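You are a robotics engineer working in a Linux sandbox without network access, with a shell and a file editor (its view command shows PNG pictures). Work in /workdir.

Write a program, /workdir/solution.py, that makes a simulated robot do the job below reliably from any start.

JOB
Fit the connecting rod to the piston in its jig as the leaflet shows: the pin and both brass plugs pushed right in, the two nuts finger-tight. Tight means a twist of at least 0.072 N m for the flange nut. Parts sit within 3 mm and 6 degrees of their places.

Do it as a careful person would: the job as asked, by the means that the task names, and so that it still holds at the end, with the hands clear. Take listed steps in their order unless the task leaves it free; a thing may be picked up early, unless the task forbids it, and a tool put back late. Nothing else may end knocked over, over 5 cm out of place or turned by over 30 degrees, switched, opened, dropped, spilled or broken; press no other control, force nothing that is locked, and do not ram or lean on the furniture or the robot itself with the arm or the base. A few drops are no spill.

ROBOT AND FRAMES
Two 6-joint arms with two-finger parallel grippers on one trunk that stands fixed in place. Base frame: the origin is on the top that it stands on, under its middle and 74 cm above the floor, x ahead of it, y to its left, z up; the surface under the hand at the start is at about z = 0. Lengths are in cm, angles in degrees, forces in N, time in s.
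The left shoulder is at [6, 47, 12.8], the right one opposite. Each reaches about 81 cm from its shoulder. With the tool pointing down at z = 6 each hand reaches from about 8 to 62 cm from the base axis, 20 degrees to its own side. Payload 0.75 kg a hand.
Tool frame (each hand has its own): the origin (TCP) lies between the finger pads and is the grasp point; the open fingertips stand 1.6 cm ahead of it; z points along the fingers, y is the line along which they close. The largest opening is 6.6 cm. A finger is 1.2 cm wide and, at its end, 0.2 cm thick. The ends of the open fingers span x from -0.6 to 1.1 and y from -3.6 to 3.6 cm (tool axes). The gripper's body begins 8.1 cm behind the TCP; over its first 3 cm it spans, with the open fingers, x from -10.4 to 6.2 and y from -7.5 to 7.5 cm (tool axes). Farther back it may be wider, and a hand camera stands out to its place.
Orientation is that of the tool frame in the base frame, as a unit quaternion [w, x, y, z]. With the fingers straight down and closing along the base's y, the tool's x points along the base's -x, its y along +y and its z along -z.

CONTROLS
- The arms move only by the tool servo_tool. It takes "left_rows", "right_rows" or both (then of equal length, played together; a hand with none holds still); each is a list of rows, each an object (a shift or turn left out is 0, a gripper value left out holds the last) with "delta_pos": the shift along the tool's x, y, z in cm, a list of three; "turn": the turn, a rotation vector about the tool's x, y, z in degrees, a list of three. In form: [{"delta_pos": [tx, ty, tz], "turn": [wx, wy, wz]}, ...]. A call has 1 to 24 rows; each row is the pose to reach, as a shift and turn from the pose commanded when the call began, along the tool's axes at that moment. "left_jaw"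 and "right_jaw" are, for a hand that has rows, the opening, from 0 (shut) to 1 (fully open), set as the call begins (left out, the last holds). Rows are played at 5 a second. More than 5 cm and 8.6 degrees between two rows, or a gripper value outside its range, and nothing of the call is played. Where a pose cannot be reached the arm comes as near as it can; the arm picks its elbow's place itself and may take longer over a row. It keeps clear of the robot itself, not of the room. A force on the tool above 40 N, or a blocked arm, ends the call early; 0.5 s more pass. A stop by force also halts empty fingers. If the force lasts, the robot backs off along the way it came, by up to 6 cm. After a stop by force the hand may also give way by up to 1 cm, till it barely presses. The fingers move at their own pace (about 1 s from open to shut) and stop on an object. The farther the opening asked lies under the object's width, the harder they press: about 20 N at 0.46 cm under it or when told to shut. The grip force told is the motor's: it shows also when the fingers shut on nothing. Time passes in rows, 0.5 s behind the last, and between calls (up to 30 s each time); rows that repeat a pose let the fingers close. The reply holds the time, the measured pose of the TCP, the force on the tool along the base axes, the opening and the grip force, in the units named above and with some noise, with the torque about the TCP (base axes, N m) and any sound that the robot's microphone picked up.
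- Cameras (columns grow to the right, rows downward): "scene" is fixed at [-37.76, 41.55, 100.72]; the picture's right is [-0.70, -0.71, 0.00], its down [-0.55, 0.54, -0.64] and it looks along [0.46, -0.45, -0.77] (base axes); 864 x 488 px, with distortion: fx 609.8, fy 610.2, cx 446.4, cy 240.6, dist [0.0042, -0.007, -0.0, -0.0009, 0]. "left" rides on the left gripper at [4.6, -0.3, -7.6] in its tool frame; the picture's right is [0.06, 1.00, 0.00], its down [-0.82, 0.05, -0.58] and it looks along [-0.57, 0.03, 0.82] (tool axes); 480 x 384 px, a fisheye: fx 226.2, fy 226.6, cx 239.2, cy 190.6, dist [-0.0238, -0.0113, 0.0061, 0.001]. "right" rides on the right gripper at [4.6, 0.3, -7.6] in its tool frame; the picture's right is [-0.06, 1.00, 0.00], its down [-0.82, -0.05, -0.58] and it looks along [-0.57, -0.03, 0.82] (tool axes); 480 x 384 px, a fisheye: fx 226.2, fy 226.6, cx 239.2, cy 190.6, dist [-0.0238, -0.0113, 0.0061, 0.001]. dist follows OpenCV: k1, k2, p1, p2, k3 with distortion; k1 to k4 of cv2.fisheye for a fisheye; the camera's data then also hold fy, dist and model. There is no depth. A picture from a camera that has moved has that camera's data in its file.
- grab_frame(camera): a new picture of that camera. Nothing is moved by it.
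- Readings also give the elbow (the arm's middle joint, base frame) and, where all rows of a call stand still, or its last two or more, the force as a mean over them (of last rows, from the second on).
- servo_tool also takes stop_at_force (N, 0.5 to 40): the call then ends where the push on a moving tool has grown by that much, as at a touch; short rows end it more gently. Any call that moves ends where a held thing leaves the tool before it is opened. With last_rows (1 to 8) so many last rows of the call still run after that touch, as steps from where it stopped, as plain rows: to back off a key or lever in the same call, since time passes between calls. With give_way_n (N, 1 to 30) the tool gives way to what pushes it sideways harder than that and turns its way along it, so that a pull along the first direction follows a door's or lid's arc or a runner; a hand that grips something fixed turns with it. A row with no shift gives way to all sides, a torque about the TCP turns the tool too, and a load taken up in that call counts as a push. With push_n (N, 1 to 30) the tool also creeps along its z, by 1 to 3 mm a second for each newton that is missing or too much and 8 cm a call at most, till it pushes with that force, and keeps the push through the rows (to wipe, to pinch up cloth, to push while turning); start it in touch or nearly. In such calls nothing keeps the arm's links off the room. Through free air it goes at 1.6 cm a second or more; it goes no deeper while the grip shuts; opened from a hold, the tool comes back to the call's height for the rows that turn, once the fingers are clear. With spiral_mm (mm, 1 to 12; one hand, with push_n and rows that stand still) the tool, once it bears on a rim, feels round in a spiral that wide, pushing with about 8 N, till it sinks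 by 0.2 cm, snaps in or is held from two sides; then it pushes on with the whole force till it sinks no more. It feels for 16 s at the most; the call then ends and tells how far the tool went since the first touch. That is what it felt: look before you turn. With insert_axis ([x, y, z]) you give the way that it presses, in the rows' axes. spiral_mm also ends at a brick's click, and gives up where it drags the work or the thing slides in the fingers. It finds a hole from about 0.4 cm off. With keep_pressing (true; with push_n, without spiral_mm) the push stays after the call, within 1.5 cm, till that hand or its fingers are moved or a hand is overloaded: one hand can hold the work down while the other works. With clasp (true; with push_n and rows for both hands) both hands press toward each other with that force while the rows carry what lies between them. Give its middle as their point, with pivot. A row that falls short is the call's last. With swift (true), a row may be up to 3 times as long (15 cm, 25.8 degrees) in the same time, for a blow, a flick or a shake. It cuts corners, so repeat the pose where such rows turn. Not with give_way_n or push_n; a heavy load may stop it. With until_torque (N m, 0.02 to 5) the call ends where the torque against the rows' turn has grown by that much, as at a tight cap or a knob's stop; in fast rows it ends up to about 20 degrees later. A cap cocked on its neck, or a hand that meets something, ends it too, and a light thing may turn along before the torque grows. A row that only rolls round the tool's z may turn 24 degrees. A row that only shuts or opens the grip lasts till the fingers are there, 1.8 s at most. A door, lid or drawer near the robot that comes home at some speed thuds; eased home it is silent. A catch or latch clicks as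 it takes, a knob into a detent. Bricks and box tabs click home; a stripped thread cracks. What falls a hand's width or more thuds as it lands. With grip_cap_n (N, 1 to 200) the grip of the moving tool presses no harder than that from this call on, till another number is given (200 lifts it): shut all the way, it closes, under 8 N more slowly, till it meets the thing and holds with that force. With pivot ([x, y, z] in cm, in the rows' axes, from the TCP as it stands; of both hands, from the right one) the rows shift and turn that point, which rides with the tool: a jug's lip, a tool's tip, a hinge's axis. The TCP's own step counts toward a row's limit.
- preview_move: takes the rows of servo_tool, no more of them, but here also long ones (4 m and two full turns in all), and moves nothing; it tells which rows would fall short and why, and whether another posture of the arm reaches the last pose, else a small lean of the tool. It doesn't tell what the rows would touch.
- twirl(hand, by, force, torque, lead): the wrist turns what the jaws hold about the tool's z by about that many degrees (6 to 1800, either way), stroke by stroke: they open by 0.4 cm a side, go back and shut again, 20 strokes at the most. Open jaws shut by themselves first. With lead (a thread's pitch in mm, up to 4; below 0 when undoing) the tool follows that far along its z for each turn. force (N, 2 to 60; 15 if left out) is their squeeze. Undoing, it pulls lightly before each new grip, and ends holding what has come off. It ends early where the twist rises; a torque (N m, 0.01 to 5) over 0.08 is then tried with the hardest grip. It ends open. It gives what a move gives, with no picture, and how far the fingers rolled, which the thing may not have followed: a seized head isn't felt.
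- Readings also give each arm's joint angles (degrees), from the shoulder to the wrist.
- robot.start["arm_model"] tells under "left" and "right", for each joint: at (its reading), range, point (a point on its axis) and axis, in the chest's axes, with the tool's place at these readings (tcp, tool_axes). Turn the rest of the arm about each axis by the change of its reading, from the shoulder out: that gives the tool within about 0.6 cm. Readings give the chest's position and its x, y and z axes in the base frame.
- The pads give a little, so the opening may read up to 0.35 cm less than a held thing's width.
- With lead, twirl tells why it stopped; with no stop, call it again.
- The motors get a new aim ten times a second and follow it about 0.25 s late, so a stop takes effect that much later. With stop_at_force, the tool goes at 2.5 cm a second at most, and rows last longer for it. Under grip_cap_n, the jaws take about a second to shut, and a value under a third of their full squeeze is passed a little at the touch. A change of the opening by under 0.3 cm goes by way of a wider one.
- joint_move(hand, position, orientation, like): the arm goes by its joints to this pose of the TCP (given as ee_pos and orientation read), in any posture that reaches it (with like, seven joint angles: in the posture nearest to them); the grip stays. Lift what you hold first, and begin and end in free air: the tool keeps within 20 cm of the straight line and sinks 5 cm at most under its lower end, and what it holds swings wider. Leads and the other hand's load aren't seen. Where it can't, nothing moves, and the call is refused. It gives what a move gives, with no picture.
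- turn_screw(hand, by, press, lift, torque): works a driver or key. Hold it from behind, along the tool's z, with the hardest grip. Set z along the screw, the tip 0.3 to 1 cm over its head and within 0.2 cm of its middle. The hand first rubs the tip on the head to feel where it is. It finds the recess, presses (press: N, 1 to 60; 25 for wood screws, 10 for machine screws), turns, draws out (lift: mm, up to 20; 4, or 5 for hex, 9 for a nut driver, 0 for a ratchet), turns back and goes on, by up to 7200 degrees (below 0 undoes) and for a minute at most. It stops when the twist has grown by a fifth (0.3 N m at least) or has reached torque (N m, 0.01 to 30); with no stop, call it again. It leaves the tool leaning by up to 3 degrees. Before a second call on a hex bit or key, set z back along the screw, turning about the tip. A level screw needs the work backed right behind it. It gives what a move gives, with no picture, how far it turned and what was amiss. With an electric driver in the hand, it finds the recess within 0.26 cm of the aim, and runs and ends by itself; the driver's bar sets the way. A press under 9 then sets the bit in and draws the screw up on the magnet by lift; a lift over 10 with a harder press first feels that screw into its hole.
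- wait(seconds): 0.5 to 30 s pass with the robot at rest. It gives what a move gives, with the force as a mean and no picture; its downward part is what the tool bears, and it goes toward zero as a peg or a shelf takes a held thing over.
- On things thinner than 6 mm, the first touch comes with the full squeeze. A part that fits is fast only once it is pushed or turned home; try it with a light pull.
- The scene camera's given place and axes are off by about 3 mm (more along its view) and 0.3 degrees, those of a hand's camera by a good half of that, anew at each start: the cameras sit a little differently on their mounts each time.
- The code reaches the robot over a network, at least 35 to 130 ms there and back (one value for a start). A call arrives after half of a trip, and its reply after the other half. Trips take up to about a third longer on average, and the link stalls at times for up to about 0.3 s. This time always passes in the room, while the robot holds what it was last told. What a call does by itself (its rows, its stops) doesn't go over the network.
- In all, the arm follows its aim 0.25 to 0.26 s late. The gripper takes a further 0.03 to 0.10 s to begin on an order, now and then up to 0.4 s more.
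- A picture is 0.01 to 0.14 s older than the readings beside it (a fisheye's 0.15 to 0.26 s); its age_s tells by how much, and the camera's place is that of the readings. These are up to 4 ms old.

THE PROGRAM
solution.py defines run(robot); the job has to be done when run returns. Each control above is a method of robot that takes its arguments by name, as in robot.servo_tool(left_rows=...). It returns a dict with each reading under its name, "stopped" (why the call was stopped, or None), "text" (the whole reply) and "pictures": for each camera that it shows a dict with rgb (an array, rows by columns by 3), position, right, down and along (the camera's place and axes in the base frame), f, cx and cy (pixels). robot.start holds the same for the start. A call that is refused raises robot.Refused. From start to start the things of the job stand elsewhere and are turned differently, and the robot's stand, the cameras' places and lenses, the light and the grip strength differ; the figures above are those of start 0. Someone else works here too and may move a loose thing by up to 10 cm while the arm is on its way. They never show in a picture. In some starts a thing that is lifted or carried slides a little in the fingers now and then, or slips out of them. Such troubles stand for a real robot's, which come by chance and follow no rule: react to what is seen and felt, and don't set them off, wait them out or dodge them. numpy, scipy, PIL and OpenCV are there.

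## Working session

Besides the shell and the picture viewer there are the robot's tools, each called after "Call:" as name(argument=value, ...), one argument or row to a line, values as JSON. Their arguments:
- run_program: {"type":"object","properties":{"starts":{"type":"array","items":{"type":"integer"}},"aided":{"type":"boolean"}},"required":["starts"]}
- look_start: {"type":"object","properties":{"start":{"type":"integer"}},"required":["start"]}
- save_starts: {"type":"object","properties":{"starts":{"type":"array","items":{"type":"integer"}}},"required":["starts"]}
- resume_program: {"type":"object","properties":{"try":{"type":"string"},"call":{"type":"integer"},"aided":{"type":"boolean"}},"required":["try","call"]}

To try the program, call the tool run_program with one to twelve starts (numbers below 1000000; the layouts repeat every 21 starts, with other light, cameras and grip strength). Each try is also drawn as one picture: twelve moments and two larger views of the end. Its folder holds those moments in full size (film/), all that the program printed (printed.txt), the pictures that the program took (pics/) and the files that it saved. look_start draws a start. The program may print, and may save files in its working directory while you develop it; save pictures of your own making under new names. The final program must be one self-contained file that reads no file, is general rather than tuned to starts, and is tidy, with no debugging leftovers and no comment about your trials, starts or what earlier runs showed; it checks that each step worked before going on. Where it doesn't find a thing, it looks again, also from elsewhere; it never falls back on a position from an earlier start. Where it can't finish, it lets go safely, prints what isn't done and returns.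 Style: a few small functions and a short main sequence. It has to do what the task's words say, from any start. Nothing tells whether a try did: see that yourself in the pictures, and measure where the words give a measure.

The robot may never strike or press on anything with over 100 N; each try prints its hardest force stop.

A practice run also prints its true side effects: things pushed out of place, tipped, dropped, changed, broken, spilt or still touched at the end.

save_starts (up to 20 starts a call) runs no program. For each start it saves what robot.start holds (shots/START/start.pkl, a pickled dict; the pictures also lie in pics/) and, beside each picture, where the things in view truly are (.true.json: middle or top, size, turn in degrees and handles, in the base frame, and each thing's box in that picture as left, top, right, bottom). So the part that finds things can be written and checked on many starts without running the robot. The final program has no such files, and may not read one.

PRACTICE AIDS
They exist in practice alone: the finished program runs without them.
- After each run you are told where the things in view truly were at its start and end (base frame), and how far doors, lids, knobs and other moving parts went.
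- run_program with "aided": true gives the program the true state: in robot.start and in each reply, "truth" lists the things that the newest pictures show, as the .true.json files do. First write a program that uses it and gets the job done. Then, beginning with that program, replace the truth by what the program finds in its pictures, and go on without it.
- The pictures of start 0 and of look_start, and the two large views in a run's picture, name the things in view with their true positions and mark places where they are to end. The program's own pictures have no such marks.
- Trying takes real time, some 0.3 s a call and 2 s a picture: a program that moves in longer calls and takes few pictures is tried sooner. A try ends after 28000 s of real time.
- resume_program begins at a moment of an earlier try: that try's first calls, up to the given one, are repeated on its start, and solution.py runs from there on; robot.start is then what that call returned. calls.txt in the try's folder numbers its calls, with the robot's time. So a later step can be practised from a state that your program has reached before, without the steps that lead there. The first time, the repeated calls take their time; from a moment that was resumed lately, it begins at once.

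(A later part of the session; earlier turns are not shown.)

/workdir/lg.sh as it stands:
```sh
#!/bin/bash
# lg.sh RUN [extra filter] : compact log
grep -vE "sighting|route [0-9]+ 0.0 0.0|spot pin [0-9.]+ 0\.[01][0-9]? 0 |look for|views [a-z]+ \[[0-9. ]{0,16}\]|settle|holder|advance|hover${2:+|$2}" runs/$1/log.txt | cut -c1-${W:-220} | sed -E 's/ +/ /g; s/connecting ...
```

```bash
cd /workdir && ./lg.sh 037_start0 | head -90
```

```text
[35 55s] cal [array([ 0.93, -0.22, -0.03, -2.51, 1.16, -1.49, 0.02, 0.27, 0.19, -0.28, 0.28, 0.08]), array([-0.26, 0.04, 0.26, 1.85, 0.36, 0.67, -0.02, -0.27, 0.11, 0.54, 0.12, -0.02])] [15.8 -5.06 0. 
[35 55s] CHECKPOINT 0 cpu 19.45
[35 55s] === STEP rod
[40 80s] examine rod 0.31 [ 0.13 0.1 0.23 -0.44 -0.36 -0.07] TRUE [([30.3, 6.1, 9.0], -74.0, 0)]
[40 80s] choose rod 10.02 ('right', 4, False)
[41 86s] route 21 10.95 0.3
[43 92s] last look rod 0.28 [-0.24 -0.09 0. ] [-0.07 0.28 0.19] TRUE [([30.3, 6.1, 9.0], -74.0, 0)]
[54 111s] gripped rod 1.89 [ 0.04 -0.02 -0.12 -0.28 -0.01 -0.19]
[56 113s] in hand rod 1.89 [ 0.5 -0.01 0.01 0.01 0.49 -0.01 0.01 -0.01] True TRUE [([30.0, 5.6, 13.3], -74.0, 1)]
[56 113s] route 30 5.48 0.3
[60 122s] in hand rod 1.89 [ 0.47 -0.02 -0. -0.37 0.48 -0.21 0.26 -1.51] True TRUE [([16.3, -4.9, 16.5], 89.0, 3)]
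[60 122s] jig offset 0.61 [-0.22 -0.02 0.03] ERR [ 0.08 -0.03 0.08]
[77 146s] inserted rod 0.06 (0, 0) [-0.04 0.42 -2.19] [-0.04 -0.09 0.11] TRUE [([16.0, -5.0, 13.3], 90.0, 0)]
[83 157s] examine rod 0.34 [-0.04 0.07 0.04 -0.35 0.21 -0.18] TRUE [([16.0, -5.0, 13.3], 90.0, 0)]
[83 157s] CHECKPOINT 1 cpu 25.16
[83 157s] === STEP pin
[90 177s] spot pin 0.51 0.28 0 [ 2.62 20.23 0.88 0.35 -0.03 169.57]
[90 177s] choose pin 0.59 ('left', 0, False)
[93 195s] last look pin 0.35 [ 0.19 0.03 -0.05] [0.21 1.1 0.14] TRUE [([2.8, 20.1, 0.8], -11.0, 0)]
[104 213s] gripped pin 1.5 [ 0.03 0.03 -0.02 0.07 0.22 0.12]
[106 214s] in hand pin 1.5 [ 0.36 -0.04 0.06 0.23 0.44 -0.31 0.68 -3.08] False TRUE [([3.1, 20.6, 5.9], -10.0, 1)]
[109 224s] in hand pin 1.5 [ 0.42 -0. 0.03 -0.08 0.51 0.21 -0.06 -2.31] False TRUE [([16.1, 2.3, 6.6], -90.0, 3)]
[109 224s] jig offset 0.51 [0.25 0.2 0.04] ERR [-0.11 -0.49 -0.22]
[109 224s] piston 0.36 1.09 [([16.0, -5.0, 7.1], -90.0, 0)]
[117 238s] inserted pin 0.95 (0, 0) [-4.26 -0.04 0.12] [-3.3 -0.03 -0.26] TRUE [([16.0, -1.2, 7.3], -89.0, 4)]
[120 241s] in hand pin 1.5 [ 0.52 -0.01 0.02 -1.02 0.52 -0.02 0.04 -1.16] True TRUE [([15.9, 2.0, 6.9], -91.0, 4)]
[120 241s] jig offset 0.52 [0.23 0.15 0.05] ERR [-0.04 -0.49 -0.3 ]
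[120 241s] piston 0.4 0.82 [([16.0, -5.0, 7.1], -89.0, 0)]
[128 254s] inserted pin 0.91 (0.1, 0) [-4.24 0.01 0.09] [-3.26 0.02 -0.27] TRUE [([16.0, -1.3, 7.4], -90.0, 4)]
[131 257s] in hand pin 1.5 [ 0.52 -0. 0.01 -0.22 0.52 -0. 0. -0.19] True TRUE [([15.8, 1.8, 7.1], -90.0, 5)]
[131 257s] jig offset 0.53 [0.18 0.18 0.07] ERR [-0.04 -0.49 -0.34]
[131 257s] piston 0.4 1.84 [([16.0, -5.0, 7.1], -89.0, 0)]
[141 276s] inserted pin 1.03 (-0.1, 0) [-4.37 0.01 0.22] [-3.38 0.03 -0.15] TRUE [([15.9, -1.1, 7.3], -88.0, 4)]
[144 279s] in hand pin 1.5 [ 0.52 -0. 0.01 -0.24 0.52 -0.01 0.03 -0.28] True TRUE [([15.6, 2.2, 6.7], -90.0, 5)]
[144 279s] jig offset 0.52 [0.13 0.13 0.07] ERR [ 0.05 -0.48 -0.29]
[144 279s] piston 0.39 1.23 [([16.0, -5.0, 7.1], -89.0, 0)]
[155 300s] inserted pin 0.85 (0, 0.1) [-4.19 -0.02 0.07] [-3.2 -0. -0.31] TRUE [([16.0, -1.3, 7.3], -89.0, 4)]
[159 304s] jig offset 0.58 [0.18 0.16 0.04]
[159 304s] piston 0.38 -1.0 [([16.0, -5.0, 7.1], -90.0, 0)]
[159 304s] pushed pin 0 0.14 4.25 TRUE [([16.0, -1.3, 7.1], -90.0, 3)] [([16.0, -1.3, 7.1], -90.0, 3)] [([16.0, -5.0, 7.1], -90.0, 0)]
[166 315s] jig offset 0.53 [0.17 0.21 0.05]
[166 315s] piston 0.36 -0.22 [([16.0, -5.0, 7.1], -89.0, 0)]
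[166 315s] pushed pin 1 0.11 4.5 TRUE [([16.0, -1.9, 7.2], -89.0, 4)] [([16.0, -1.9, 7.2], -89.0, 4)] [([16.0, -5.0, 7.1], -89.0, 0)]
[166 315s] TROUBLE pin the pin has not stayed in the bore
[245 601s] views right [16.89 18.53 8.92]
[245 601s] route 25 49.3 0.3
[248 614s] route 36 49.3 0.3
[253 628s] views left [ 3.67 3.67 13.99]
[253 628s] route 23 0.92 0.01
[269 676s] views right [ 84.67 100.67 109.66]
[269 676s] views right [17.37 8.92 23.27]
[269 676s] route 34 15.76 0.3
[272 688s] route 15 4.81 0.23
[276 695s] views right [66.28 82.28 98.28]
[294 721s] views right [ 8.92 20.89 9.14]
[297 735s] route 29 2.95 0.09
[318 798s] views right [42.84 58.84 74.84]
[318 798s] views right [28.36 9.49 25.49]
[321 811s] END
```

```bash
cd /workdir && cut -c1-250 runs/037_start2/log.txt | grep -v sighting | head -120
```

```text
[0 0s] route 3 0.0 0.0
[2 2s] route 6 0.0 0.0
[4 4s] route 4 0.0 0.0
[6 6s] route 4 0.0 0.0
[8 8s] route 10 0.0 0.0
[9 10s] route 3 0.0 0.0
[11 12s] route 6 0.0 0.0
[13 14s] route 4 0.0 0.0
[15 16s] route 4 0.0 0.0
[17 18s] route 10 0.0 0.0
[18 26s] route 15 0.0 0.0
[20 30s] route 5 0.0 0.0
[22 32s] route 9 0.0 0.0
[24 35s] route 7 0.0 0.0
[26 38s] route 17 0.0 0.0
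[27 43s] route 12 0.0 0.0
[29 46s] route 5 0.0 0.0
[31 48s] route 9 0.0 0.0
[33 52s] route 4 0.0 0.0
[35 54s] holder [(np.float64(0.3670203081774111), array([ -0.98, -26.05,  13.21,  -0.12,  -0.51, 115.64])), (np.float64(0.24023470459763835), array([ 14.38, -12.29,  13.02,   0.14,   0.57,  90.44])), (np.float64(0.1587399733031054), array([  7.19, -5
[35 54s] cal [array([ 1.07,  0.36, -0.32, -3.87,  1.  , -1.49,  0.06,  0.07,  0.08, -0.35,  0.03,  0.1 ]), array([ 1.55,  0.62,  0.25, -3.99, -0.01, -5.19, -0.06, -0.07,  0.21,  0.18,  0.15,  0.14])] [ 13.66 -10.27   0.     0.     0.    90.01]
[35 54s] CHECKPOINT 0 cpu 18.28
[35 54s] === STEP connecting rod
[35 54s] views right [0. 0.]
[35 54s] route 6 0.0 0.0
[37 66s] route 13 0.0 0.0
[39 70s] examine connecting rod 0.33 [-0.26  0.23 -0.08  0.16 -0.31 -0.46] TRUE [([-0.7, -26.0, 9.0], 115.0, 0)]
[39 70s] choose connecting rod 4.26 ('right', 0, False)
[39 70s] route 7 0.0 0.0
[41 74s] last look connecting rod 0.37 [-0.01  0.   -0.04] [-0.7   0.47 -0.13] TRUE [([-0.7, -26.0, 9.0], 115.0, 0)]
[42 77s] settle [-0.16 -0.06 -0.1 ] [0.21 1.27 0.29]
[43 79s] settle [0.01 0.01 0.02] [-0.3  -0.28 -0.06]
[44 80s] advance 0.55 [-0.08  0.04 -1.55] [-0.3, 0.3, 1.8]
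[45 82s] advance 1.1 [-0.07  0.01 -1.03] [0.6, -0.8, 1.1]
[46 83s] advance 1.65 [-0.08  0.   -0.54] [-0.5, 1.1, 1.7]
[47 84s] advance 1.97 [-0.04 -0.05 -0.15] [-0.4, 0.6, 1.7]
[48 85s] advance 2.07 [-0.08  0.01 -0.05] [0.3, 0.4, 1.1]
[49 86s] gripped connecting rod 1.92 [ 0.09  0.01  0.02 -0.43 -0.3  -0.34]
[51 88s] in hand connecting rod 1.92 [ 0.47 -0.1   0.05 -1.05  0.49 -0.39  0.3  -6.28] True TRUE [([-0.6, -26.5, 13.6], 115.0, 2)]
[51 88s] route 26 5.48 0.3
[55 99s] in hand connecting rod 1.92 [ 0.36  0.08  0.03 -0.22  0.51  0.06  0.51 -0.44] False TRUE [([14.1, -9.9, 17.5], -90.0, 1)]
[55 99s] jig offset 0.59 [-0.13  0.07  0.01] ERR [ 0.   -0.07  0.02]
[56 102s] !! servo_tool ['stopped in row 8 (right hand): the held thing left the tool; the commanded pose is now the measured one']
[56 102s] TROUBLE connecting rod the right arm was stopped: stopped in row 8 (right hand): the held thing left the tool; the commanded pose is now the measured one
[58 105s] views right [0. 0.]
[58 105s] route 11 0.0 0.0
[60 108s] route 13 0.0 0.0
[62 112s] examine connecting rod 0.06 [ -0.49   1.2   -0.31 -12.05  -2.22   0.88] TRUE [([13.6, -10.4, 14.6], -91.0, 3)]
[62 112s] look for connecting rod [ 13.43 -10.09  18.17]
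[62 112s] views right [3.67 3.67 3.67]
[62 112s] route 19 0.0 0.0
[64 119s] route 13 0.0 0.0
[66 123s] route 13 0.0 0.0
[68 127s] spot connecting rod 0.35 0.1 0 [ 6.6  -2.34  3.92 70.77 27.52 35.18]
[68 127s] spot connecting rod 0.25 0.09 0 [ 6.35 -2.49  3.79 72.15 22.67 29.61]
[68 127s] spot connecting rod 0.21 0.09 0 [   0.75   -0.54    0.91 -113.07   25.76  112.99]
[68 127s] spot connecting rod 0.19 0.08 0 [ 16.82 -13.71   1.67  69.47  69.64 -69.41]
[68 127s] spot connecting rod 1 0.08 0 [ 17.79  -7.36   2.46 -27.79  87.06  27.8 ]
[68 127s] look for connecting rod [  0.75 -29.     0.  ]
[68 127s] views right [5.15 1.67 1.67]
[68 127s] route 44 0.0 0.0
[71 157s] route 14 0.0 0.0
[73 162s] route 22 0.0 0.0
[75 169s] spot connecting rod 0.21 0.08 0 [ 15.96 -43.88   1.44  36.17  84.49 -36.59]
[75 169s] spot connecting rod 1 0.06 0 [  2.18 -25.08   6.07  16.83  73.54 112.65]
[75 169s] look for connecting rod [ -1.75 -23.     0.  ]
[75 169s] views right [0.   1.67 1.67]
[75 169s] route 33 0.0 0.0
[78 188s] route 21 0.0 0.0
[80 194s] route 22 0.0 0.0
[82 201s] spot connecting rod 0.13 0.06 0 [ -5.   -28.3    5.29  45.94 -73.42 -97.43]
[82 201s] spot connecting rod 1 0.05 0 [  2.16 -21.29   2.26 -16.45  88.38  16.38]
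[82 201s] look for connecting rod [20.75  6.75  0.  ]
[82 201s] views right [1. 0. 0.]
[82 201s] route 40 0.0 0.0
[85 220s] route 13 0.0 0.0
[87 224s] route 13 0.0 0.0
[89 228s] spot connecting rod 0.23 0.09 0 [ 22.43  14.8    3.89  10.51 100.49 132.1 ]
[89 228s] spot connecting rod 0.23 0.05 0 [20.54  2.13  3.7  75.14 -3.57 -5.18]
[89 228s] spot connecting rod 0.15 0.06 0 [20.26  0.34  3.82 74.29 -3.82 -5.33]
[89 228s] spot connecting rod 0.15 0.1 0 [ 21.94  14.83   3.98  10.41 102.56 135.98]
[89 228s] spot connecting rod 1 0.06 0 [ 21.68   9.36   5.46  14.93  48.9  167.24]
[89 228s] route 23 0.0 0.0
[90 250s] route 4 0.0 0.0
[92 252s] route 6 0.0 0.0
[94 254s] route 4 0.0 0.0
[96 256s] route 4 0.0 0.0
[98 258s] route 10 0.0 0.0
[99 260s] route 4 0.0 0.0
[101 262s] route 6 0.0 0.0
[103 264s] route 4 0.0 0.0
[105 266s] route 4 0.0 0.0
[107 268s] look for connecting rod [15.5  -6.25  0.  ]
[107 268s] views right [0.   3.67 1.67]
[107 268s] route 29 0.0 0.0
[110 281s] route 26 0.0 0.0
[113 290s] route 18 0.0 0.0
[115 296s] spot connecting rod 0.15 0.08 0 [ 18.51 -11.79   4.69  88.92  36.68  33.69]
[115 296s] spot connecting rod 0.14 0.08 0 [ 15.47 -11.67   6.34  50.7  -25.17 -46.26]
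[115 296s] spot connecting rod 0.14 0.1 0 [ 10.71 -15.69   5.51  69.24 -32.92 -42.93]
[115 296s] spot connecting rod 0.13 0.08 0 [ 14.92 -15.62   5.46  73.1  -18.43 -24.1 ]
[115 296s] spot connecting rod 1 0.06 0 [17.99 -8.24  3.81 64.66 44.19 58.65]
[115 296s] look for connecting rod [20.75  6.5   0.  ]
[115 296s] views left [0.   0.48 0.  ]
[115 296s] route 20 0.0 0.0
[116 319s] route 17 0.0 0.0
[118 325s] route 16 0.0 0.0
[120 330s] route 21 0.0 0.0
[122 337s] spot connecting rod 0.2 0.07 0 [ 19.82   2.23   1.76  77.61  63.41 -77.44]
[122 337s] spot connecting rod 0.19 0.07 0 [ 22.8   12.66   1.86 -53.55  77.31  53.72]
[122 337s] spot connecting rod 0.16 0.08 0 [ 18.38   0.68   3.3   75.2  -25.65  -2.75]
[122 337s] spot connecting rod 0.14 0.07 0 [ 21.32  14.75   1.29 -65.46  71.92  65.05]
[122 337s] spot connecting rod 1 0.07 0 [ 19.86   2.21   1.77  77.36  63.53 -77.29]
[122 337s] route 23 0.0 0.0
[125 360s] route 6 0.0 0.0
[127 363s] route 4 0.0 0.0
[129 365s] route 4 0.0 0.0
[131 367s] route 10 0.0 0.0
[132 369s] route 4 0.0 0.0
[134 371s] route 6 0.0 0.0
```

```bash
cd /workdir && grep -E "TROUBLE" runs/03[47]_*/log.txt runs/029_*/log.txt | cut -c1-170 | sed 's/runs\///; s/\/log.txt//'
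```

```text
034_start10:[117 228s] TROUBLE pin the pin was not gripped well
034_start10:[324 633s] TROUBLE plug the plug was not gripped well
034_start11:[263 507s] TROUBLE plug the plug was not gripped well
034_start11:[314 607s] TROUBLE plug the plug was not gripped well
034_start12:[224 438s] TROUBLE plug the plug has slipped out
034_start12:[277 554s] TROUBLE plug the plug was not gripped well
034_start12:[413 856s] TROUBLE plug the plug was not gripped well
034_start12:[842 1706s] TROUBLE nut the right arm was stopped: stopped in row 11 (right hand): the held thing left the tool; the commanded pose is now the me
034_start12:[896 1819s] TROUBLE nut the right arm was stopped: stopped in row 11 (right hand): the held thing left the tool; the commanded pose is now the me
034_start13:[96 186s] TROUBLE pin the pin is no longer there
034_start13:[116 236s] TROUBLE pin the left arm was stopped: stopped in row 17 (left hand): the held thing left the tool; the commanded pose is now the measu
034_start13:[228 448s] TROUBLE plug the plug has not stayed in the bore
034_start13:[242 501s] TROUBLE plug the left arm was stopped: stopped in row 6 (left hand): the force on the tool passed its limit at 46 N (the readings are 
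034_start13:[352 758s] TROUBLE plug the left arm was stopped: out of reach
034_start13:[372 801s] TROUBLE plug the left arm was stopped: out of reach
034_start13:[373 807s] TROUBLE plug the left arm was stopped: stopped in row 14 (left hand): the held thing left the tool; the commanded pose is now the meas
034_start14:[126 236s] TROUBLE pin the pin was not gripped well
034_start16:[350 652s] TROUBLE mandrel the mandrel was not gripped well
034_start16:[396 748s] TROUBLE mandrel the mandrel was not gripped well
034_start19:[272 504s] TROUBLE plug the left arm was stopped: out of reach
034_start19:[283 538s] TROUBLE plug the left arm was stopped: out of reach
034_start19:[292 563s] TROUBLE plug the left arm was stopped: out of reach
034_start19:[301 593s] TROUBLE plug the left arm was stopped: out of reach
034_start19:[313 629s] TROUBLE plug the left arm was stopped: out of reach
034_start19:[333 697s] TROUBLE plug the plug is no longer there
034_start19:[353 740s] TROUBLE plug the plug was not gripped well
034_start19:[367 786s] TROUBLE plug the left arm was stopped: out of reach
034_start19:[375 805s] TROUBLE plug the left arm was stopped: out of reach
034_start19:[387 842s] TROUBLE plug the left arm was stopped: out of reach
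034_start19:[399 879s] TROUBLE plug the left arm was stopped: out of reach
034_start19:[409 904s] TROUBLE plug the left arm was stopped: out of reach
034_start19:[418 930s] TROUBLE plug the left arm was stopped: out of reach
034_start19:[429 960s] TROUBLE plug the left arm was stopped: out of reach
037_start0:[166 315s] TROUBLE pin the pin has not stayed in the bore
037_start1:[242 476s] TROUBLE plug the plug was not gripped well
037_start1:[350 652s] TROUBLE plug the plug has not stayed in the bore
037_start1:[571 1107s] TROUBLE mandrel the mandrel was not gripped well
037_start1:[749 1446s] TROUBLE nut the nut was not gripped well
037_start13:[255 519s] TROUBLE plug the plug was not gripped well
037_start13:[272 560s] TROUBLE plug the plug was not gripped well
037_start13:[291 608s] TROUBLE plug the plug was not gripped well
037_start13:[417 880s] TROUBLE rod shell the rod shell has slipped out
037_start13:[784 1561s] TROUBLE nut the right arm was stopped: stopped in row 13 (right hand): the held thing left the tool; the commanded pose is now the me
037_start13:[826 1678s] TROUBLE nut the nut was not gripped well
037_start13:[849 1723s] TROUBLE nut the nut is not held so that it can be fitted
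037_start13:[854 1738s] TROUBLE nut the right arm rests on something
037_start19:[254 499s] TROUBLE plug the left arm was stopped: out of reach
037_start19:[353 720s] TROUBLE plug the plug was not gripped well
037_start2:[56 102s] TROUBLE connecting rod the right arm was stopped: stopped in row 8 (right hand): the held thing left the tool; the commanded pose is now
037_start3:[472 865s] TROUBLE rod cap the right arm was stopped: stopped in row 15 (right hand): the held thing left the tool; the commanded pose is now the 
029_start0:[107 194s] TROUBLE connecting rod the connecting rod is not held so that it can be fitted
029_start0:[242 556s] TROUBLE pin the pin is no longer there
029_start0:[282 641s] TROUBLE pin the right arm finds no free way
029_start0:[290 665s] TROUBLE pin the right arm finds no free way
029_start0:[298 689s] TROUBLE pin the right arm finds no free way
029_start0:[306 714s] TROUBLE pin the right arm finds no free way
029_start0:[845 1815s] TROUBLE nut the right arm was stopped: out of reach
029_start0:[853 1841s] TROUBLE nut the right arm was stopped: out of reach
029_start0:[862 1873s] TROUBLE nut the right arm was stopped: out of reach
029_start0:[870 1899s] TROUBLE nut the right arm finds no free way
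029_start0:[882 1942s] TROUBLE nut the right arm was stopped: out of reach
029_start0:[895 1971s] TROUBLE nut the right arm was stopped: out of reach
029_start0:[913 2012s] TROUBLE nut the right arm finds no free way
029_start0:[913 2012s] TROUBLE nut the right arm finds no free way
029_start0:[913 2012s] TROUBLE nut the right arm finds no free way
029_start0:[913 2012s] TROUBLE nut the right arm finds no free way
029_start2:[305 660s] TROUBLE plug the plug has not stayed in the bore
029_start3:[109 200s] TROUBLE pin the pin is no longer there
029_start3:[231 447s] TROUBLE plug the left arm was stopped: stopped in row 11 (left hand): the held thing left the tool; the commanded pose is now the measu
029_start3:[345 657s] TROUBLE plug the plug does not go in
029_start3:[435 808s] TROUBLE plug the plug does not go in
029_start4:[207 551s] TROUBLE pin the left arm was stopped: stopped in row 6 (left hand): the held thing left the tool; the commanded pose is now the measure
029_start4:[351 915s] TROUBLE plug the plug has not stayed in the bore
029_start4:[443 1096s] TROUBLE plug the left arm was stopped: stopped in row 17 (left hand): the held thing left the tool; the commanded pose is now the meas
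029_start4:[657 1516s] TROUBLE rod shell the rod shell does not go in
029_start4:[726 1665s] TROUBLE mandrel the right arm was stopped: out of reach
029_start4:[790 1799s] TROUBLE rod cap the right arm was stopped: stopped in row 3 (right hand): the held thing left the tool; the commanded pose is now the 
029_start4:[863 1965s] TROUBLE nut the right arm was stopped: stopped in row 14 (right hand): the held thing left the tool; the commanded pose is now the mea
029_start4:[1030 2311s] TROUBLE nut the right arm finds no free way
029_start4:[1031 2315s] TROUBLE nut the right arm was stopped: stopped in row 12 (right hand): the held thing left the tool; the commanded pose is now the me
029_start4:[1102 2466s] TROUBLE nut the right arm finds no free way
029_start4:[1102 2466s] TROUBLE nut the right arm finds no free way
029_start4:[1102 2466s] TROUBLE nut the right arm finds no free way
029_start5:[120 277s] TROUBLE pin the left arm was stopped: out of reach
029_start5:[291 682s] TROUBLE plug the plug has not stayed in the bore
029_start6:[256 598s] TROUBLE plug the right arm finds no free way
029_start6:[333 750s] TROUBLE plug the plug has not stayed in the bore
029_start6:[436 940s] TROUBLE plug the plug has not stayed in the bore
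029_start6:[565 1195s] TROUBLE plug the plug has not stayed in the bore
029_start6:[583 1237s] TROUBLE plug the right arm was stopped: stopped in row 14 (right hand): the held thing left the tool; the commanded pose is now the me
029_start6:[630 1326s] TROUBLE plug the plug has not stayed in the bore
```

```bash
cd /workdir && cat src/c_pictures.py src/f_bench.py
```

```text
# ---------------------------------------------------------------- pictures

SWEEP = 32


class Picture:
    """A hand camera's picture. Its place follows the arm's calibration as that improves."""

    def __init__(self, data, arm):
        self.rgb, self.arm, self.joints, self.gap = data["rgb"], arm, arm.joints, arm.gap
        self.focal, self.centre = np.array([data["f"], data["fy"]]), np.array([data["cx"], data["cy"]])
        self.lens = [*data["dist"][::-1], 1]

    @property
    def tool(self):
        return self.arm.tool_at(self.joints)

    @property
    def camera(self):
        return self.tool @ self.arm.mount

    def project(self, X):
        """The pixels of points given in the camera's frame."""
        r = np.hypot(X[..., :1], X[..., 1:2]) + 1e-9
        angle = np.arctan2(r, X[..., 2:])
        return self.centre + self.focal * X[..., :2] * angle * np.polyval(self.lens, angle ** 2) / r

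    def pixels(self, points):
        return self.project(apply(inv(self.camera), points))

    def inside(self, pixels):
        return (abs(pixels - self.centre) < [232, 184]).all(-1) & (norm(pixels - self.centre, axis=-1) < 232)

    def outline(self, shape, T, others=()):
        """The visible edge points of a shape at T: their indices, pixels, normals and lengths."""
        to_camera = inv(self.camera)
        X, eye = apply(to_camera @ T, shape.points), (inv(T) @ self.camera)[:3, 3] - shape.points
        left, right, pixels = (shape.left * eye).sum(1) > 0, (shape.right * eye).sum(1) > 0, self.project(X)
        i = np.flatnonzero(((left != right) | (left & shape.sharp)) & self.inside(pixels))
        screens = [apply(to_camera @ T, shape.faces), *moved(inv(self.arm.mount), finger_solids(self.gap)),
                   *moved(to_camera, others)]
        i = i[~hidden(X[i], np.vstack(screens))]
        step = 100 * (self.project(X[i] + 0.01 * shape.along[i] @ (to_camera @ T)[:3, :3].T) - pixels[i])
        return i, pixels[i], unit(step)[:, ::-1] * [-1, 1], np.minimum(norm(step, axis=1), 4)

    def silhouette(self, shape, T):
        mask = np.zeros(self.rgb.shape[:2], np.uint8)
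        for corners in np.round(16 * self.pixels(apply(T, shape.faces))).astype(np.int32):
            cv2.fillConvexPoly(mask, corners, 1, shift=4)
        return mask

    @lru_cache(maxsize=4)
    def tones(self):
        """Redness, blueness and brightness against those of the green bench; NaN where the fingers are."""
        clear = cv2.circle(np.zeros(self.rgb.shape[:2], np.uint8), self.centre.astype(int), 226, 1, -1)
        for solid in moved(inv(self.arm.mount), finger_solids(self.gap)):
            rim = np.linspace(solid, np.roll(solid, 1, 1), 5).reshape(-1, 3)
            cv2.fillConvexPoly(clear, cv2.convexHull(self.project(rim).astype(np.int32)), 0)
        red, green, blue = cv2.split(np.log(cv2.GaussianBlur(self.rgb.astype(np.float32), (0, 0), 0.7) + 4))
        tones = np.dstack([red - green, blue - green, green])
        tones[cv2.erode(clear, np.ones((3, 3))) == 0] = np.nan
        bench = tones[(tones[..., 0] + tones[..., 1] < -0.2) & (green > 3.7)]
        return tones - np.median(bench, 0) if len(bench) else tones

    def sample(self, image, points):
        """The values of an image of this picture's size at rows of points."""
        return cv2.remap(image, np.float32(self.pixels(points)), None, cv2.INTER_NEAREST, borderValue=[np.nan] * 3)

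    @lru_cache(maxsize=4)
    def gradients(self):
        smooth = cv2.GaussianBlur(self.rgb.astype(np.float32), (0, 0), 0.6)
        return cv2.Sobel(smooth, -1, 1, 0, scale=1 / 8), cv2.Sobel(smooth, -1, 0, 1, scale=1 / 8)

    def edges_near(self, pixels, normals, reach):
        """The nearest strong edge along each normal, and the trust in it (0 to 1)."""
        offsets = np.arange(-reach - 0.5, reach + 0.6, 0.5)
        spots = (pixels[:, None] + offsets[:, None] * normals[:, None]).astype(np.float32)
        gx, gy = (cv2.remap(g, spots, None, cv2.INTER_CUBIC) for g in self.gradients())
        nx, ny = normals.T[:, :, None, None]
        g = np.maximum(norm(gx * nx + gy * ny, axis=2) - 0.7 * norm(gy * nx - gx * ny, axis=2), 0)
        peak = (g[:, 1:-1] > g[:, :-2]) & (g[:, 1:-1] >= g[:, 2:]) & (g[:, 1:-1] > 1.5)
        j = (peak * np.sqrt(g[:, 1:-1]) * np.exp(-(offsets[1:-1] / reach) ** 2)).argmax(1)
        rows = np.arange(len(j))
        a, b, c, found = g[rows, j], g[rows, j + 1], g[rows, j + 2], peak[rows, j]
        shift = offsets[j + 1] + found * 0.25 * (a - c) / np.minimum(a - 2 * b + c, -1e-6)
        return pixels + shift[:, None] * normals, found * b / (b + 5)

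    @lru_cache(maxsize=3)
    def edge_fields(self):
        """The strength of edges (0 to 1) across each of eight directions."""
        gx, gy = self.gradients()
        strengths = [np.maximum(norm(gx * c + gy * s, axis=2) - norm(gy * c - gx * s, axis=2), 0)
                     for c, s, _ in np.float32(circle(1, sides=16)[:8])]
        return np.array([np.pad(cv2.GaussianBlur(g / (g + 5), (0, 0), 1), SWEEP) for g in strengths])

    def votes(self, shape, T, shifts, others):
        """How much of a shape's outline meets edges after each of some shifts, and how long that outline is.

        For many shifts the outline is taken to keep its form.
        """
        i, pixels, normals, lengths = self.outline(shape, T, others)
        directions = np.round(np.arctan2(normals[:, 1], normals[:, 0]) * 8 / np.pi).astype(int) % 8
        fields, size = self.edge_fields(), 2 * SWEEP + 1
        if len(shifts) < 600:
            spots = np.clip(self.pixels(apply(T, shape.points[i]) + shifts[:, None]), 0, [479, 383])
            u, v = spots.round().astype(int).T + SWEEP
            return lengths @ fields[directions[:, None], v, u], lengths.sum()
        votes = np.zeros((size, size), np.float32)
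        for k, (u, v), length in zip(directions, pixels.round().astype(int), np.float32(lengths)):
            votes += length * fields[k][v:v + size, u:u + size]
        middle = apply(T, shape.points.mean(0))
        u, v = np.clip(self.pixels(middle + shifts) - self.pixels(middle), -SWEEP, SWEEP).round().astype(int).T
        return votes[v + SWEEP, u + SWEEP], lengths.sum()


def hidden(X, faces):
    """Which points lie behind a triangle, all in a camera's frame."""
    a, b, c = np.moveaxis(faces, 1, 0)
    normal = np.cross(b - a, c - a)
    depth = (normal * a).sum(1)
    a, b, c, normal, depth = (v[depth < -1e-9] for v in (a, b, c, normal, depth))
    X = X - 0.06 * unit(X)
    return ((X @ np.cross(a, b).T <= 0) & (X @ np.cross(b, c).T <= 0) & (X @ np.cross(c, a).T <= 0)
            & (X @ normal.T < depth)).any(1)


def search(pictures, shape, poses, shifts, others=()):
    """Each pose, shifted to where the shape's outline best meets the pictures' edges; the best come first."""
    results = []
    for T in poses:
        votes, lengths = zip(*[picture.votes(shape, T, shifts, others) for picture in pictures])
        scores = sum(votes) / (sum(lengths) + 30)
        results.append((scores.max(), at(*shifts[scores.argmax()]) @ T))
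    return [T for _, T in sorted(results, key=RANK, reverse=True)]


def robust_step(residuals, x, spread, scale):
    """Refine x against pixel residuals and a prior about zero; also gives the information on x."""
    r = residuals(x)
    J = np.array([residuals(x + d) - r for d in 1e-4 * np.eye(len(x))]).T / 1e-4
    prior, step = np.diag(1 / np.square(spread)), np.zeros(len(x))
    for _ in range(6):
        weighted = J.T / (1 + ((r + J @ step) / scale) ** 2)
        step = -np.linalg.solve(weighted @ J + prior, weighted @ r + prior @ x)
    return x + step, weighted @ J


def fit(pictures, shape, T, spread, reaches=(6, 4, 3, 2, 2), others=(), axes=None):
    """Lay a shape's outline on the pictures' edges, starting at T and free by spread along its own or given axes.

    Gives the pose, how well the outline is borne out (0 to 1) and the information on the pose.
    """
    frame = T.copy()
    frame[:3, :3] = (T if axes is None else axes)[:3, :3]
    rest = inv(frame) @ T
    x, score, information = np.zeros(6), 0, np.zeros((6, 6))
    for reach in reaches:
        matches, support, total = [], 0, 30
        for picture in pictures:
            i, pixels, normals, lengths = picture.outline(shape, frame @ pose(x) @ rest, others)
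            if len(i):
                found, trust = picture.edges_near(pixels, normals, reach)
                weights = normals * np.sqrt(lengths * trust / 2)[:, None]
                matches.append((picture, inv(picture.camera) @ frame, apply(rest, shape.points[i]), found, weights))
                support += lengths * trust @ np.exp(-((found - pixels) ** 2).sum(1) / 1.5)
                total += lengths.sum()
        if not matches:
            break
        score = support / total
        x, information = robust_step(lambda x: np.concatenate([
            ((picture.project(apply(seen @ pose(x), points)) - found) * weights).sum(1)
            for picture, seen, points, found, weights in matches]), x, spread, reach / 5)
    return frame @ pose(x) @ rest, score, information


def find_mount(pictures):
    """Where the camera really sits on the hand, from the outline of the open fingers."""
    first = pictures[0]
    corners = np.array([[-2.17, 0.55, -4], [-0.17, 0, 1.6], [0.8, 0, 1.6], [0.8, 0.22, 1.6], [1.92, 2.63, -4]])
    corners[:, 1] += np.mean([picture.gap for picture in pictures]) / 2
    runs = [(0, np.linspace(0.02, 0.95, 24)), (1, np.linspace(0.15, 0.85, 10)), (3, np.linspace(0.03, 0.6, 16))]
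    points = np.array([[corners[i] + (corners[i + 1] - corners[i]) * (t + dt) for i, ts in runs for t in ts]
                       for dt in (0, 0.001)])
    points = np.concatenate([points, points * [1, -1, 1]], 1)

    def pixels(x):
        return first.project(apply(inv(first.arm.mount @ pose(x)), points))

    x = np.zeros(6)
    for reach in (12, 8, 6, 4, 3, 2, 2):
        here, ahead = pixels(x)
        normals = unit(ahead - here)[:, ::-1] * [-1, 1]
        found, trust = map(np.array, zip(*[picture.edges_near(here, normals, reach) for picture in pictures]))
        weights = np.sqrt(trust / len(pictures))
        x, _ = robust_step(lambda x: (weights * ((pixels(x)[0] - found) * normals).sum(-1)).ravel(),
                           x, [0.15] * 3 + [0.2] * 3, reach / 4)
    return first.arm.mount @ pose(x)


# ---------------------------------------------------------------- the bench from above

CELL, LIFT = 0.25, 4.5
GRID = np.stack(np.meshgrid(np.arange(-24, 56, CELL), np.arange(-64, 64, CELL), indexing="ij"), -1)
LEVELS = (0, 0.4, 0.8, 1.2, 1.7, 2.3, 3, 4, 5.5, 7, 9, 11, 13, 15, 18, 21, 24, 27)
BODY = (((0, 0, 0), (0, 0, 5.1), 5, 4), ((-0.6, 0, 0), (-11.4, 0, 60), 3.2, 4),     # capsules: foot, axis, radius, weight
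        ((6, 47, 4), (0, 0, 2), 11.2, 4), ((6, 47, 0), (0, 0, 16), 8.5, 1))


def around(place, radius):
    return norm(GRID - place[:2], axis=-1) < radius


def cells(points):
    index = np.clip(np.round((points[..., :2] - GRID[0, 0]) / CELL).astype(int), 0, np.array(GRID.shape[:2]) - 1)
    return index[..., 0], index[..., 1]


def disc(radius):
    return cv2.getStructuringElement(cv2.MORPH_ELLIPSE, (2 * round(radius / CELL) + 1,) * 2)


def tops(solids):
    """The height of solids over each cell."""
    heights = np.zeros(GRID.shape[:2], np.float32)
    for solid in solids:
        for face in solid[np.cross(solid[:, 1] - solid[:, 0], solid[:, 2] - solid[:, 0])[:, 2] > 1e-6]:
            i, j = cells(face)
            patch = heights[i.min():i.max() + 1, j.min():j.max() + 1]
            cover = cv2.fillConvexPoly(np.zeros_like(patch), np.c_[j - j.min(), i - i.min()], face[:, 2].max())
            np.maximum(patch, cover, out=patch)
    return heights


def carve(pictures, ignored=None):
    """For each cell the lowest height through which a picture sees bare bench, or the ignored shape at its pose."""
    heights = np.full(GRID.shape[:2], 28, np.float32)
    for picture in pictures:
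        red, blue, _ = cv2.split(picture.tones())
        bare = np.uint8((red + blue < 0.13) & (abs(red - blue) < 0.17))
        if ignored:
            bare |= cv2.dilate(picture.silhouette(*ignored), np.ones((7, 7)))
        bare = cv2.erode(bare, np.ones((3, 3)))
        eye = picture.camera[:3, 3]
        distance = norm(GRID - eye[:2], axis=-1)
        for z in LEVELS:
            todo = np.nonzero((heights > z) & (distance < 1.8 * (eye[2] - z)))
            u, v = picture.pixels(np.insert(GRID[todo], 2, z, 1)).round().astype(int).T
            heights[todo] = np.where(np.pad(bare, 1)[np.clip(v + 1, 0, 385), np.clip(u + 1, 0, 481)], z, heights[todo])
    return heights


def plan_view(pictures, grid):
    """The tones just above the bench, as the median over the pictures that look down on them."""
    points = np.insert(grid, 2, 0.9, -1)
    stack = np.array([picture.sample(picture.tones(), points) for picture in pictures])
    for tones, picture in zip(stack, pictures):
        eye = picture.camera[:3, 3]
        tones[norm(grid - eye[:2], axis=-1) > 1.1 * eye[2]] = np.nan
    stack.sort(0)
    return np.nan_to_num(np.take_along_axis(stack, np.isfinite(stack).sum(0, keepdims=True) // 2 % len(stack), 0)[0])


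def likeness(tones, colour):
    mean, spread = np.float32(colour)
    return np.exp(-0.5 * (((tones - mean) / spread) ** 2).sum(-1))


def patches(tones, grid, size, colour, count):
    """The oblongs of a size that best have a colour and stand out from their surroundings: their scores and poses."""
    step = grid[1, 0, 0] - grid[0, 0, 0]
    radius = int((norm(size) / 2 + 1) / step)
    window = np.moveaxis(np.mgrid[-radius:radius + 1, -radius:radius + 1, 0:1][..., 0], 0, -1) * step

    def mean(image, mask):
        return cv2.filter2D(image, -1, np.float32(mask / mask.sum()))

    scores, yaws, alike = [], range(0, 180, 15), likeness(tones, colour)
    for yaw in yaws:
        along, across, _ = np.moveaxis(apply(Rz(-yaw), window), -1, 0)
        beyond, beside = abs(along) - size[0] / 2, abs(across) - size[1] / 2
        core, ends, sides = (beyond < -0.1) & (beside < -0.1), abs(beyond - 0.5) < 0.3, abs(beside - 0.5) < 0.3
        strips = [ends & (beside < 0) & (k * along > 0) for k in (1, -1)]
        strips += [sides & (beyond < 0) & (k * across > 0) for k in (1, -1)]
        inner = mean(tones, core)
        contrast = 1 - 1 / (1 + np.array([(mean(tones, s) - inner) ** 2 @ np.float32([100, 100, 8]) for s in strips]))
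        scores.append(mean(alike, core) * np.sqrt(contrast[:2].mean(0)) * contrast[2:].min(0))
    best, which, found = np.max(scores, 0), np.argmax(scores, 0), []
    for _ in range(count):
        i = np.unravel_index(best.argmax(), best.shape)
        found.append((best[i], at(*grid[i][:2]) @ Rz(yaws[which[i]])))
        best[norm(grid - grid[i], axis=-1) < 0.8 * size[1]] = 0
    return found


HAND_BODY = np.vstack([lattice(-3.5, 2.5, -7.5, 7.5, -10.2, -7.3, 3), lattice(2.5, 6.2, -2, 2, -11.5, -7.8, 2.5),
                       lattice(-12.5, -7, -3.3, 3.3, -14, -9.7, 3), lattice(-3, 3, -3, 3, -23, -12, 6)])


@lru_cache(maxsize=None)
def finger_points(gap):
    """Points on the edges of the fingers: those of their tips, and the rest."""
    points = Shape(finger_solids(gap), 0.4).points
    return points[points[:, 2] > -1.5], points[points[:, 2] < -1.5][::3]


def hand_points(gap):
    return np.vstack([HAND_BODY, *[points[::2] for points in finger_points(round(gap))]])


def in_robot(points):
    """How deep points reach into the robot's trunk or into a foot of its arms, with a margin."""
    points, depth = np.where([False, True, False], abs(points), points), 0
    for foot, axis, radius, weight in BODY:
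        along = np.clip((points - foot) @ axis / np.dot(axis, axis), 0, 1)
        depth = np.maximum(depth, weight * (radius - norm(points - foot - along[..., None] * axis, axis=-1)))
    return depth


def penalty(depth):
    return 10 * np.sqrt(depth) + 10 * np.maximum(depth - 0.3, 0)


class Room:
    """The heights of what stands on the bench, and what it costs to put a hand somewhere among it."""

    def __init__(self, heights, exact, floor=0):
        self.heights, self.exact, self.floor = heights, cv2.dilate(exact, disc(0.25)), floor
        self.near, self.close, self.wide = (cv2.dilate(heights, disc(radius)) for radius in (0.25, 0.75, 1.5))

    def depth(self, points):
        """How deep points reach into things or into the robot itself, with a margin."""
        index, level = cells(points), points[..., 2] - 1.25
        return np.max([self.close[index] - level, np.clip(self.wide[index] - level, 0, 0.3), in_robot(points)], 0)

    def cost(self, arm, T, points=HAND_BODY):
        """Below 10 is fair for a hand at T."""
        strain = arm.strain(T)
        return strain if strain == np.inf else strain + penalty(self.depth(arm.body(T, points)).max())

    def grip_cost(self, arm, T, gap):
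        """The cost of reaching down to T with open fingers."""
        tips, rest = (apply(T, points) for points in finger_points(round(gap, 1)))
        cost = np.inf if tips[:, 2].min() < self.floor + 0.05 else self.cost(arm, T)
        if cost < np.inf:
            cost += (arm.strain(at(z=LIFT) @ T) + self.cost(arm, T @ at(z=-LIFT))) / 2 + 8 * abs(T[2, 1])
            cost += penalty(max(in_robot(tips).max(), in_robot(rest).max()))
            cost += sum(12 * np.clip(heights[cells(points)] - points[:, 2], 0, 1.5).mean() ** 0.5
                        for points, heights in ((tips, self.heights), (tips, self.near), (rest, self.near)))
            cost += sum(20 * np.clip(self.exact[cells(points)] - points[:, 2], 0, 1.5).max() for points in (tips, rest))
        return cost

    def route(self, arm, end, points):
        """Poses that take some points of the hand and its load clear of everything to a pose."""
        def leg(start, path):
            places = np.array([arm.body(T, points) for T in [start, *path]])
            depths = self.depth(np.concatenate([places[1:], (places[1:] + places[:-1]) / 2])).max(1)
            return len(path) + penalty(depths).sum(), depths.max(), path

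        def ways_out(T):
            home, sideways = unit(arm.shoulder[:2, 3] - T[:2, 3]), unit(T[:2, 1])
            vias = [at(*(home * back), up) @ T for up, back in product((0, 4, 9, 16, 24), (0, 8, -8))]
            vias += [at(*(sideways * step)) @ T for step in (7, -7)]
            ways = [leg(T, line(T, via)) for via in vias if arm.strain(via) < 9 or via is vias[0]]
            inward = min([leg(T, path + arm.swing(path[-1], arm.drawn_in(path[-1]))) for *_, path in ways], key=RANK)
            return sorted([*ways, inward], key=RANK)

        cost, worst, best = leg(arm.aim, arm.swing(arm.aim, end))
        if worst > 0:
            for (a, d, out), (b, e, back) in product(ways_out(arm.aim), ways_out(end)):
                if a + b + 4 < cost:
                    c, f, across = leg(out[-1], arm.swing(out[-1], back[-1]))
                    if a + b + c < cost:
                        cost, worst, best = a + b + c, max(d, e, f), out + across + back[-2::-1] + [end]
        note("route", len(best), cost - len(best), worst)
        if worst > 1 + max(self.depth(arm.body(T, points)).max() for T in (arm.aim, end)):
            raise Trouble(f"the {arm.name} arm finds no free way")
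        return best

    def views(self, arm, target, distances, count):
        """Hand poses that look at a target from different sides: their costs and poses."""
        options, points = [], hand_points(OPEN)
        for azimuth, elevation, distance in product(range(0, 360, 20), (55, 70), distances):
            T = view(target, azimuth, elevation, distance)
            ray = np.linspace(target, (T @ arm.mount)[:3, 3], 20)[5:]
            cost = self.cost(arm, T, points) + 10 * (self.heights[cells(ray)] > ray[:, 2]).any()
            options.append([cost + (elevation - 55) / 15 + (distance - distances[0]) / 3, azimuth, T])
        chosen = []
        for _ in range(count):
            cost, azimuth, T = min(options, key=RANK)
            chosen.append((cost, T))
            for option in options:
                option[0] += 16 * max(np.cos(np.radians(option[1] - azimuth)), 0) ** 2
        return sorted(chosen, key=lambda option: arm.joints_for(option[1])[5])
```

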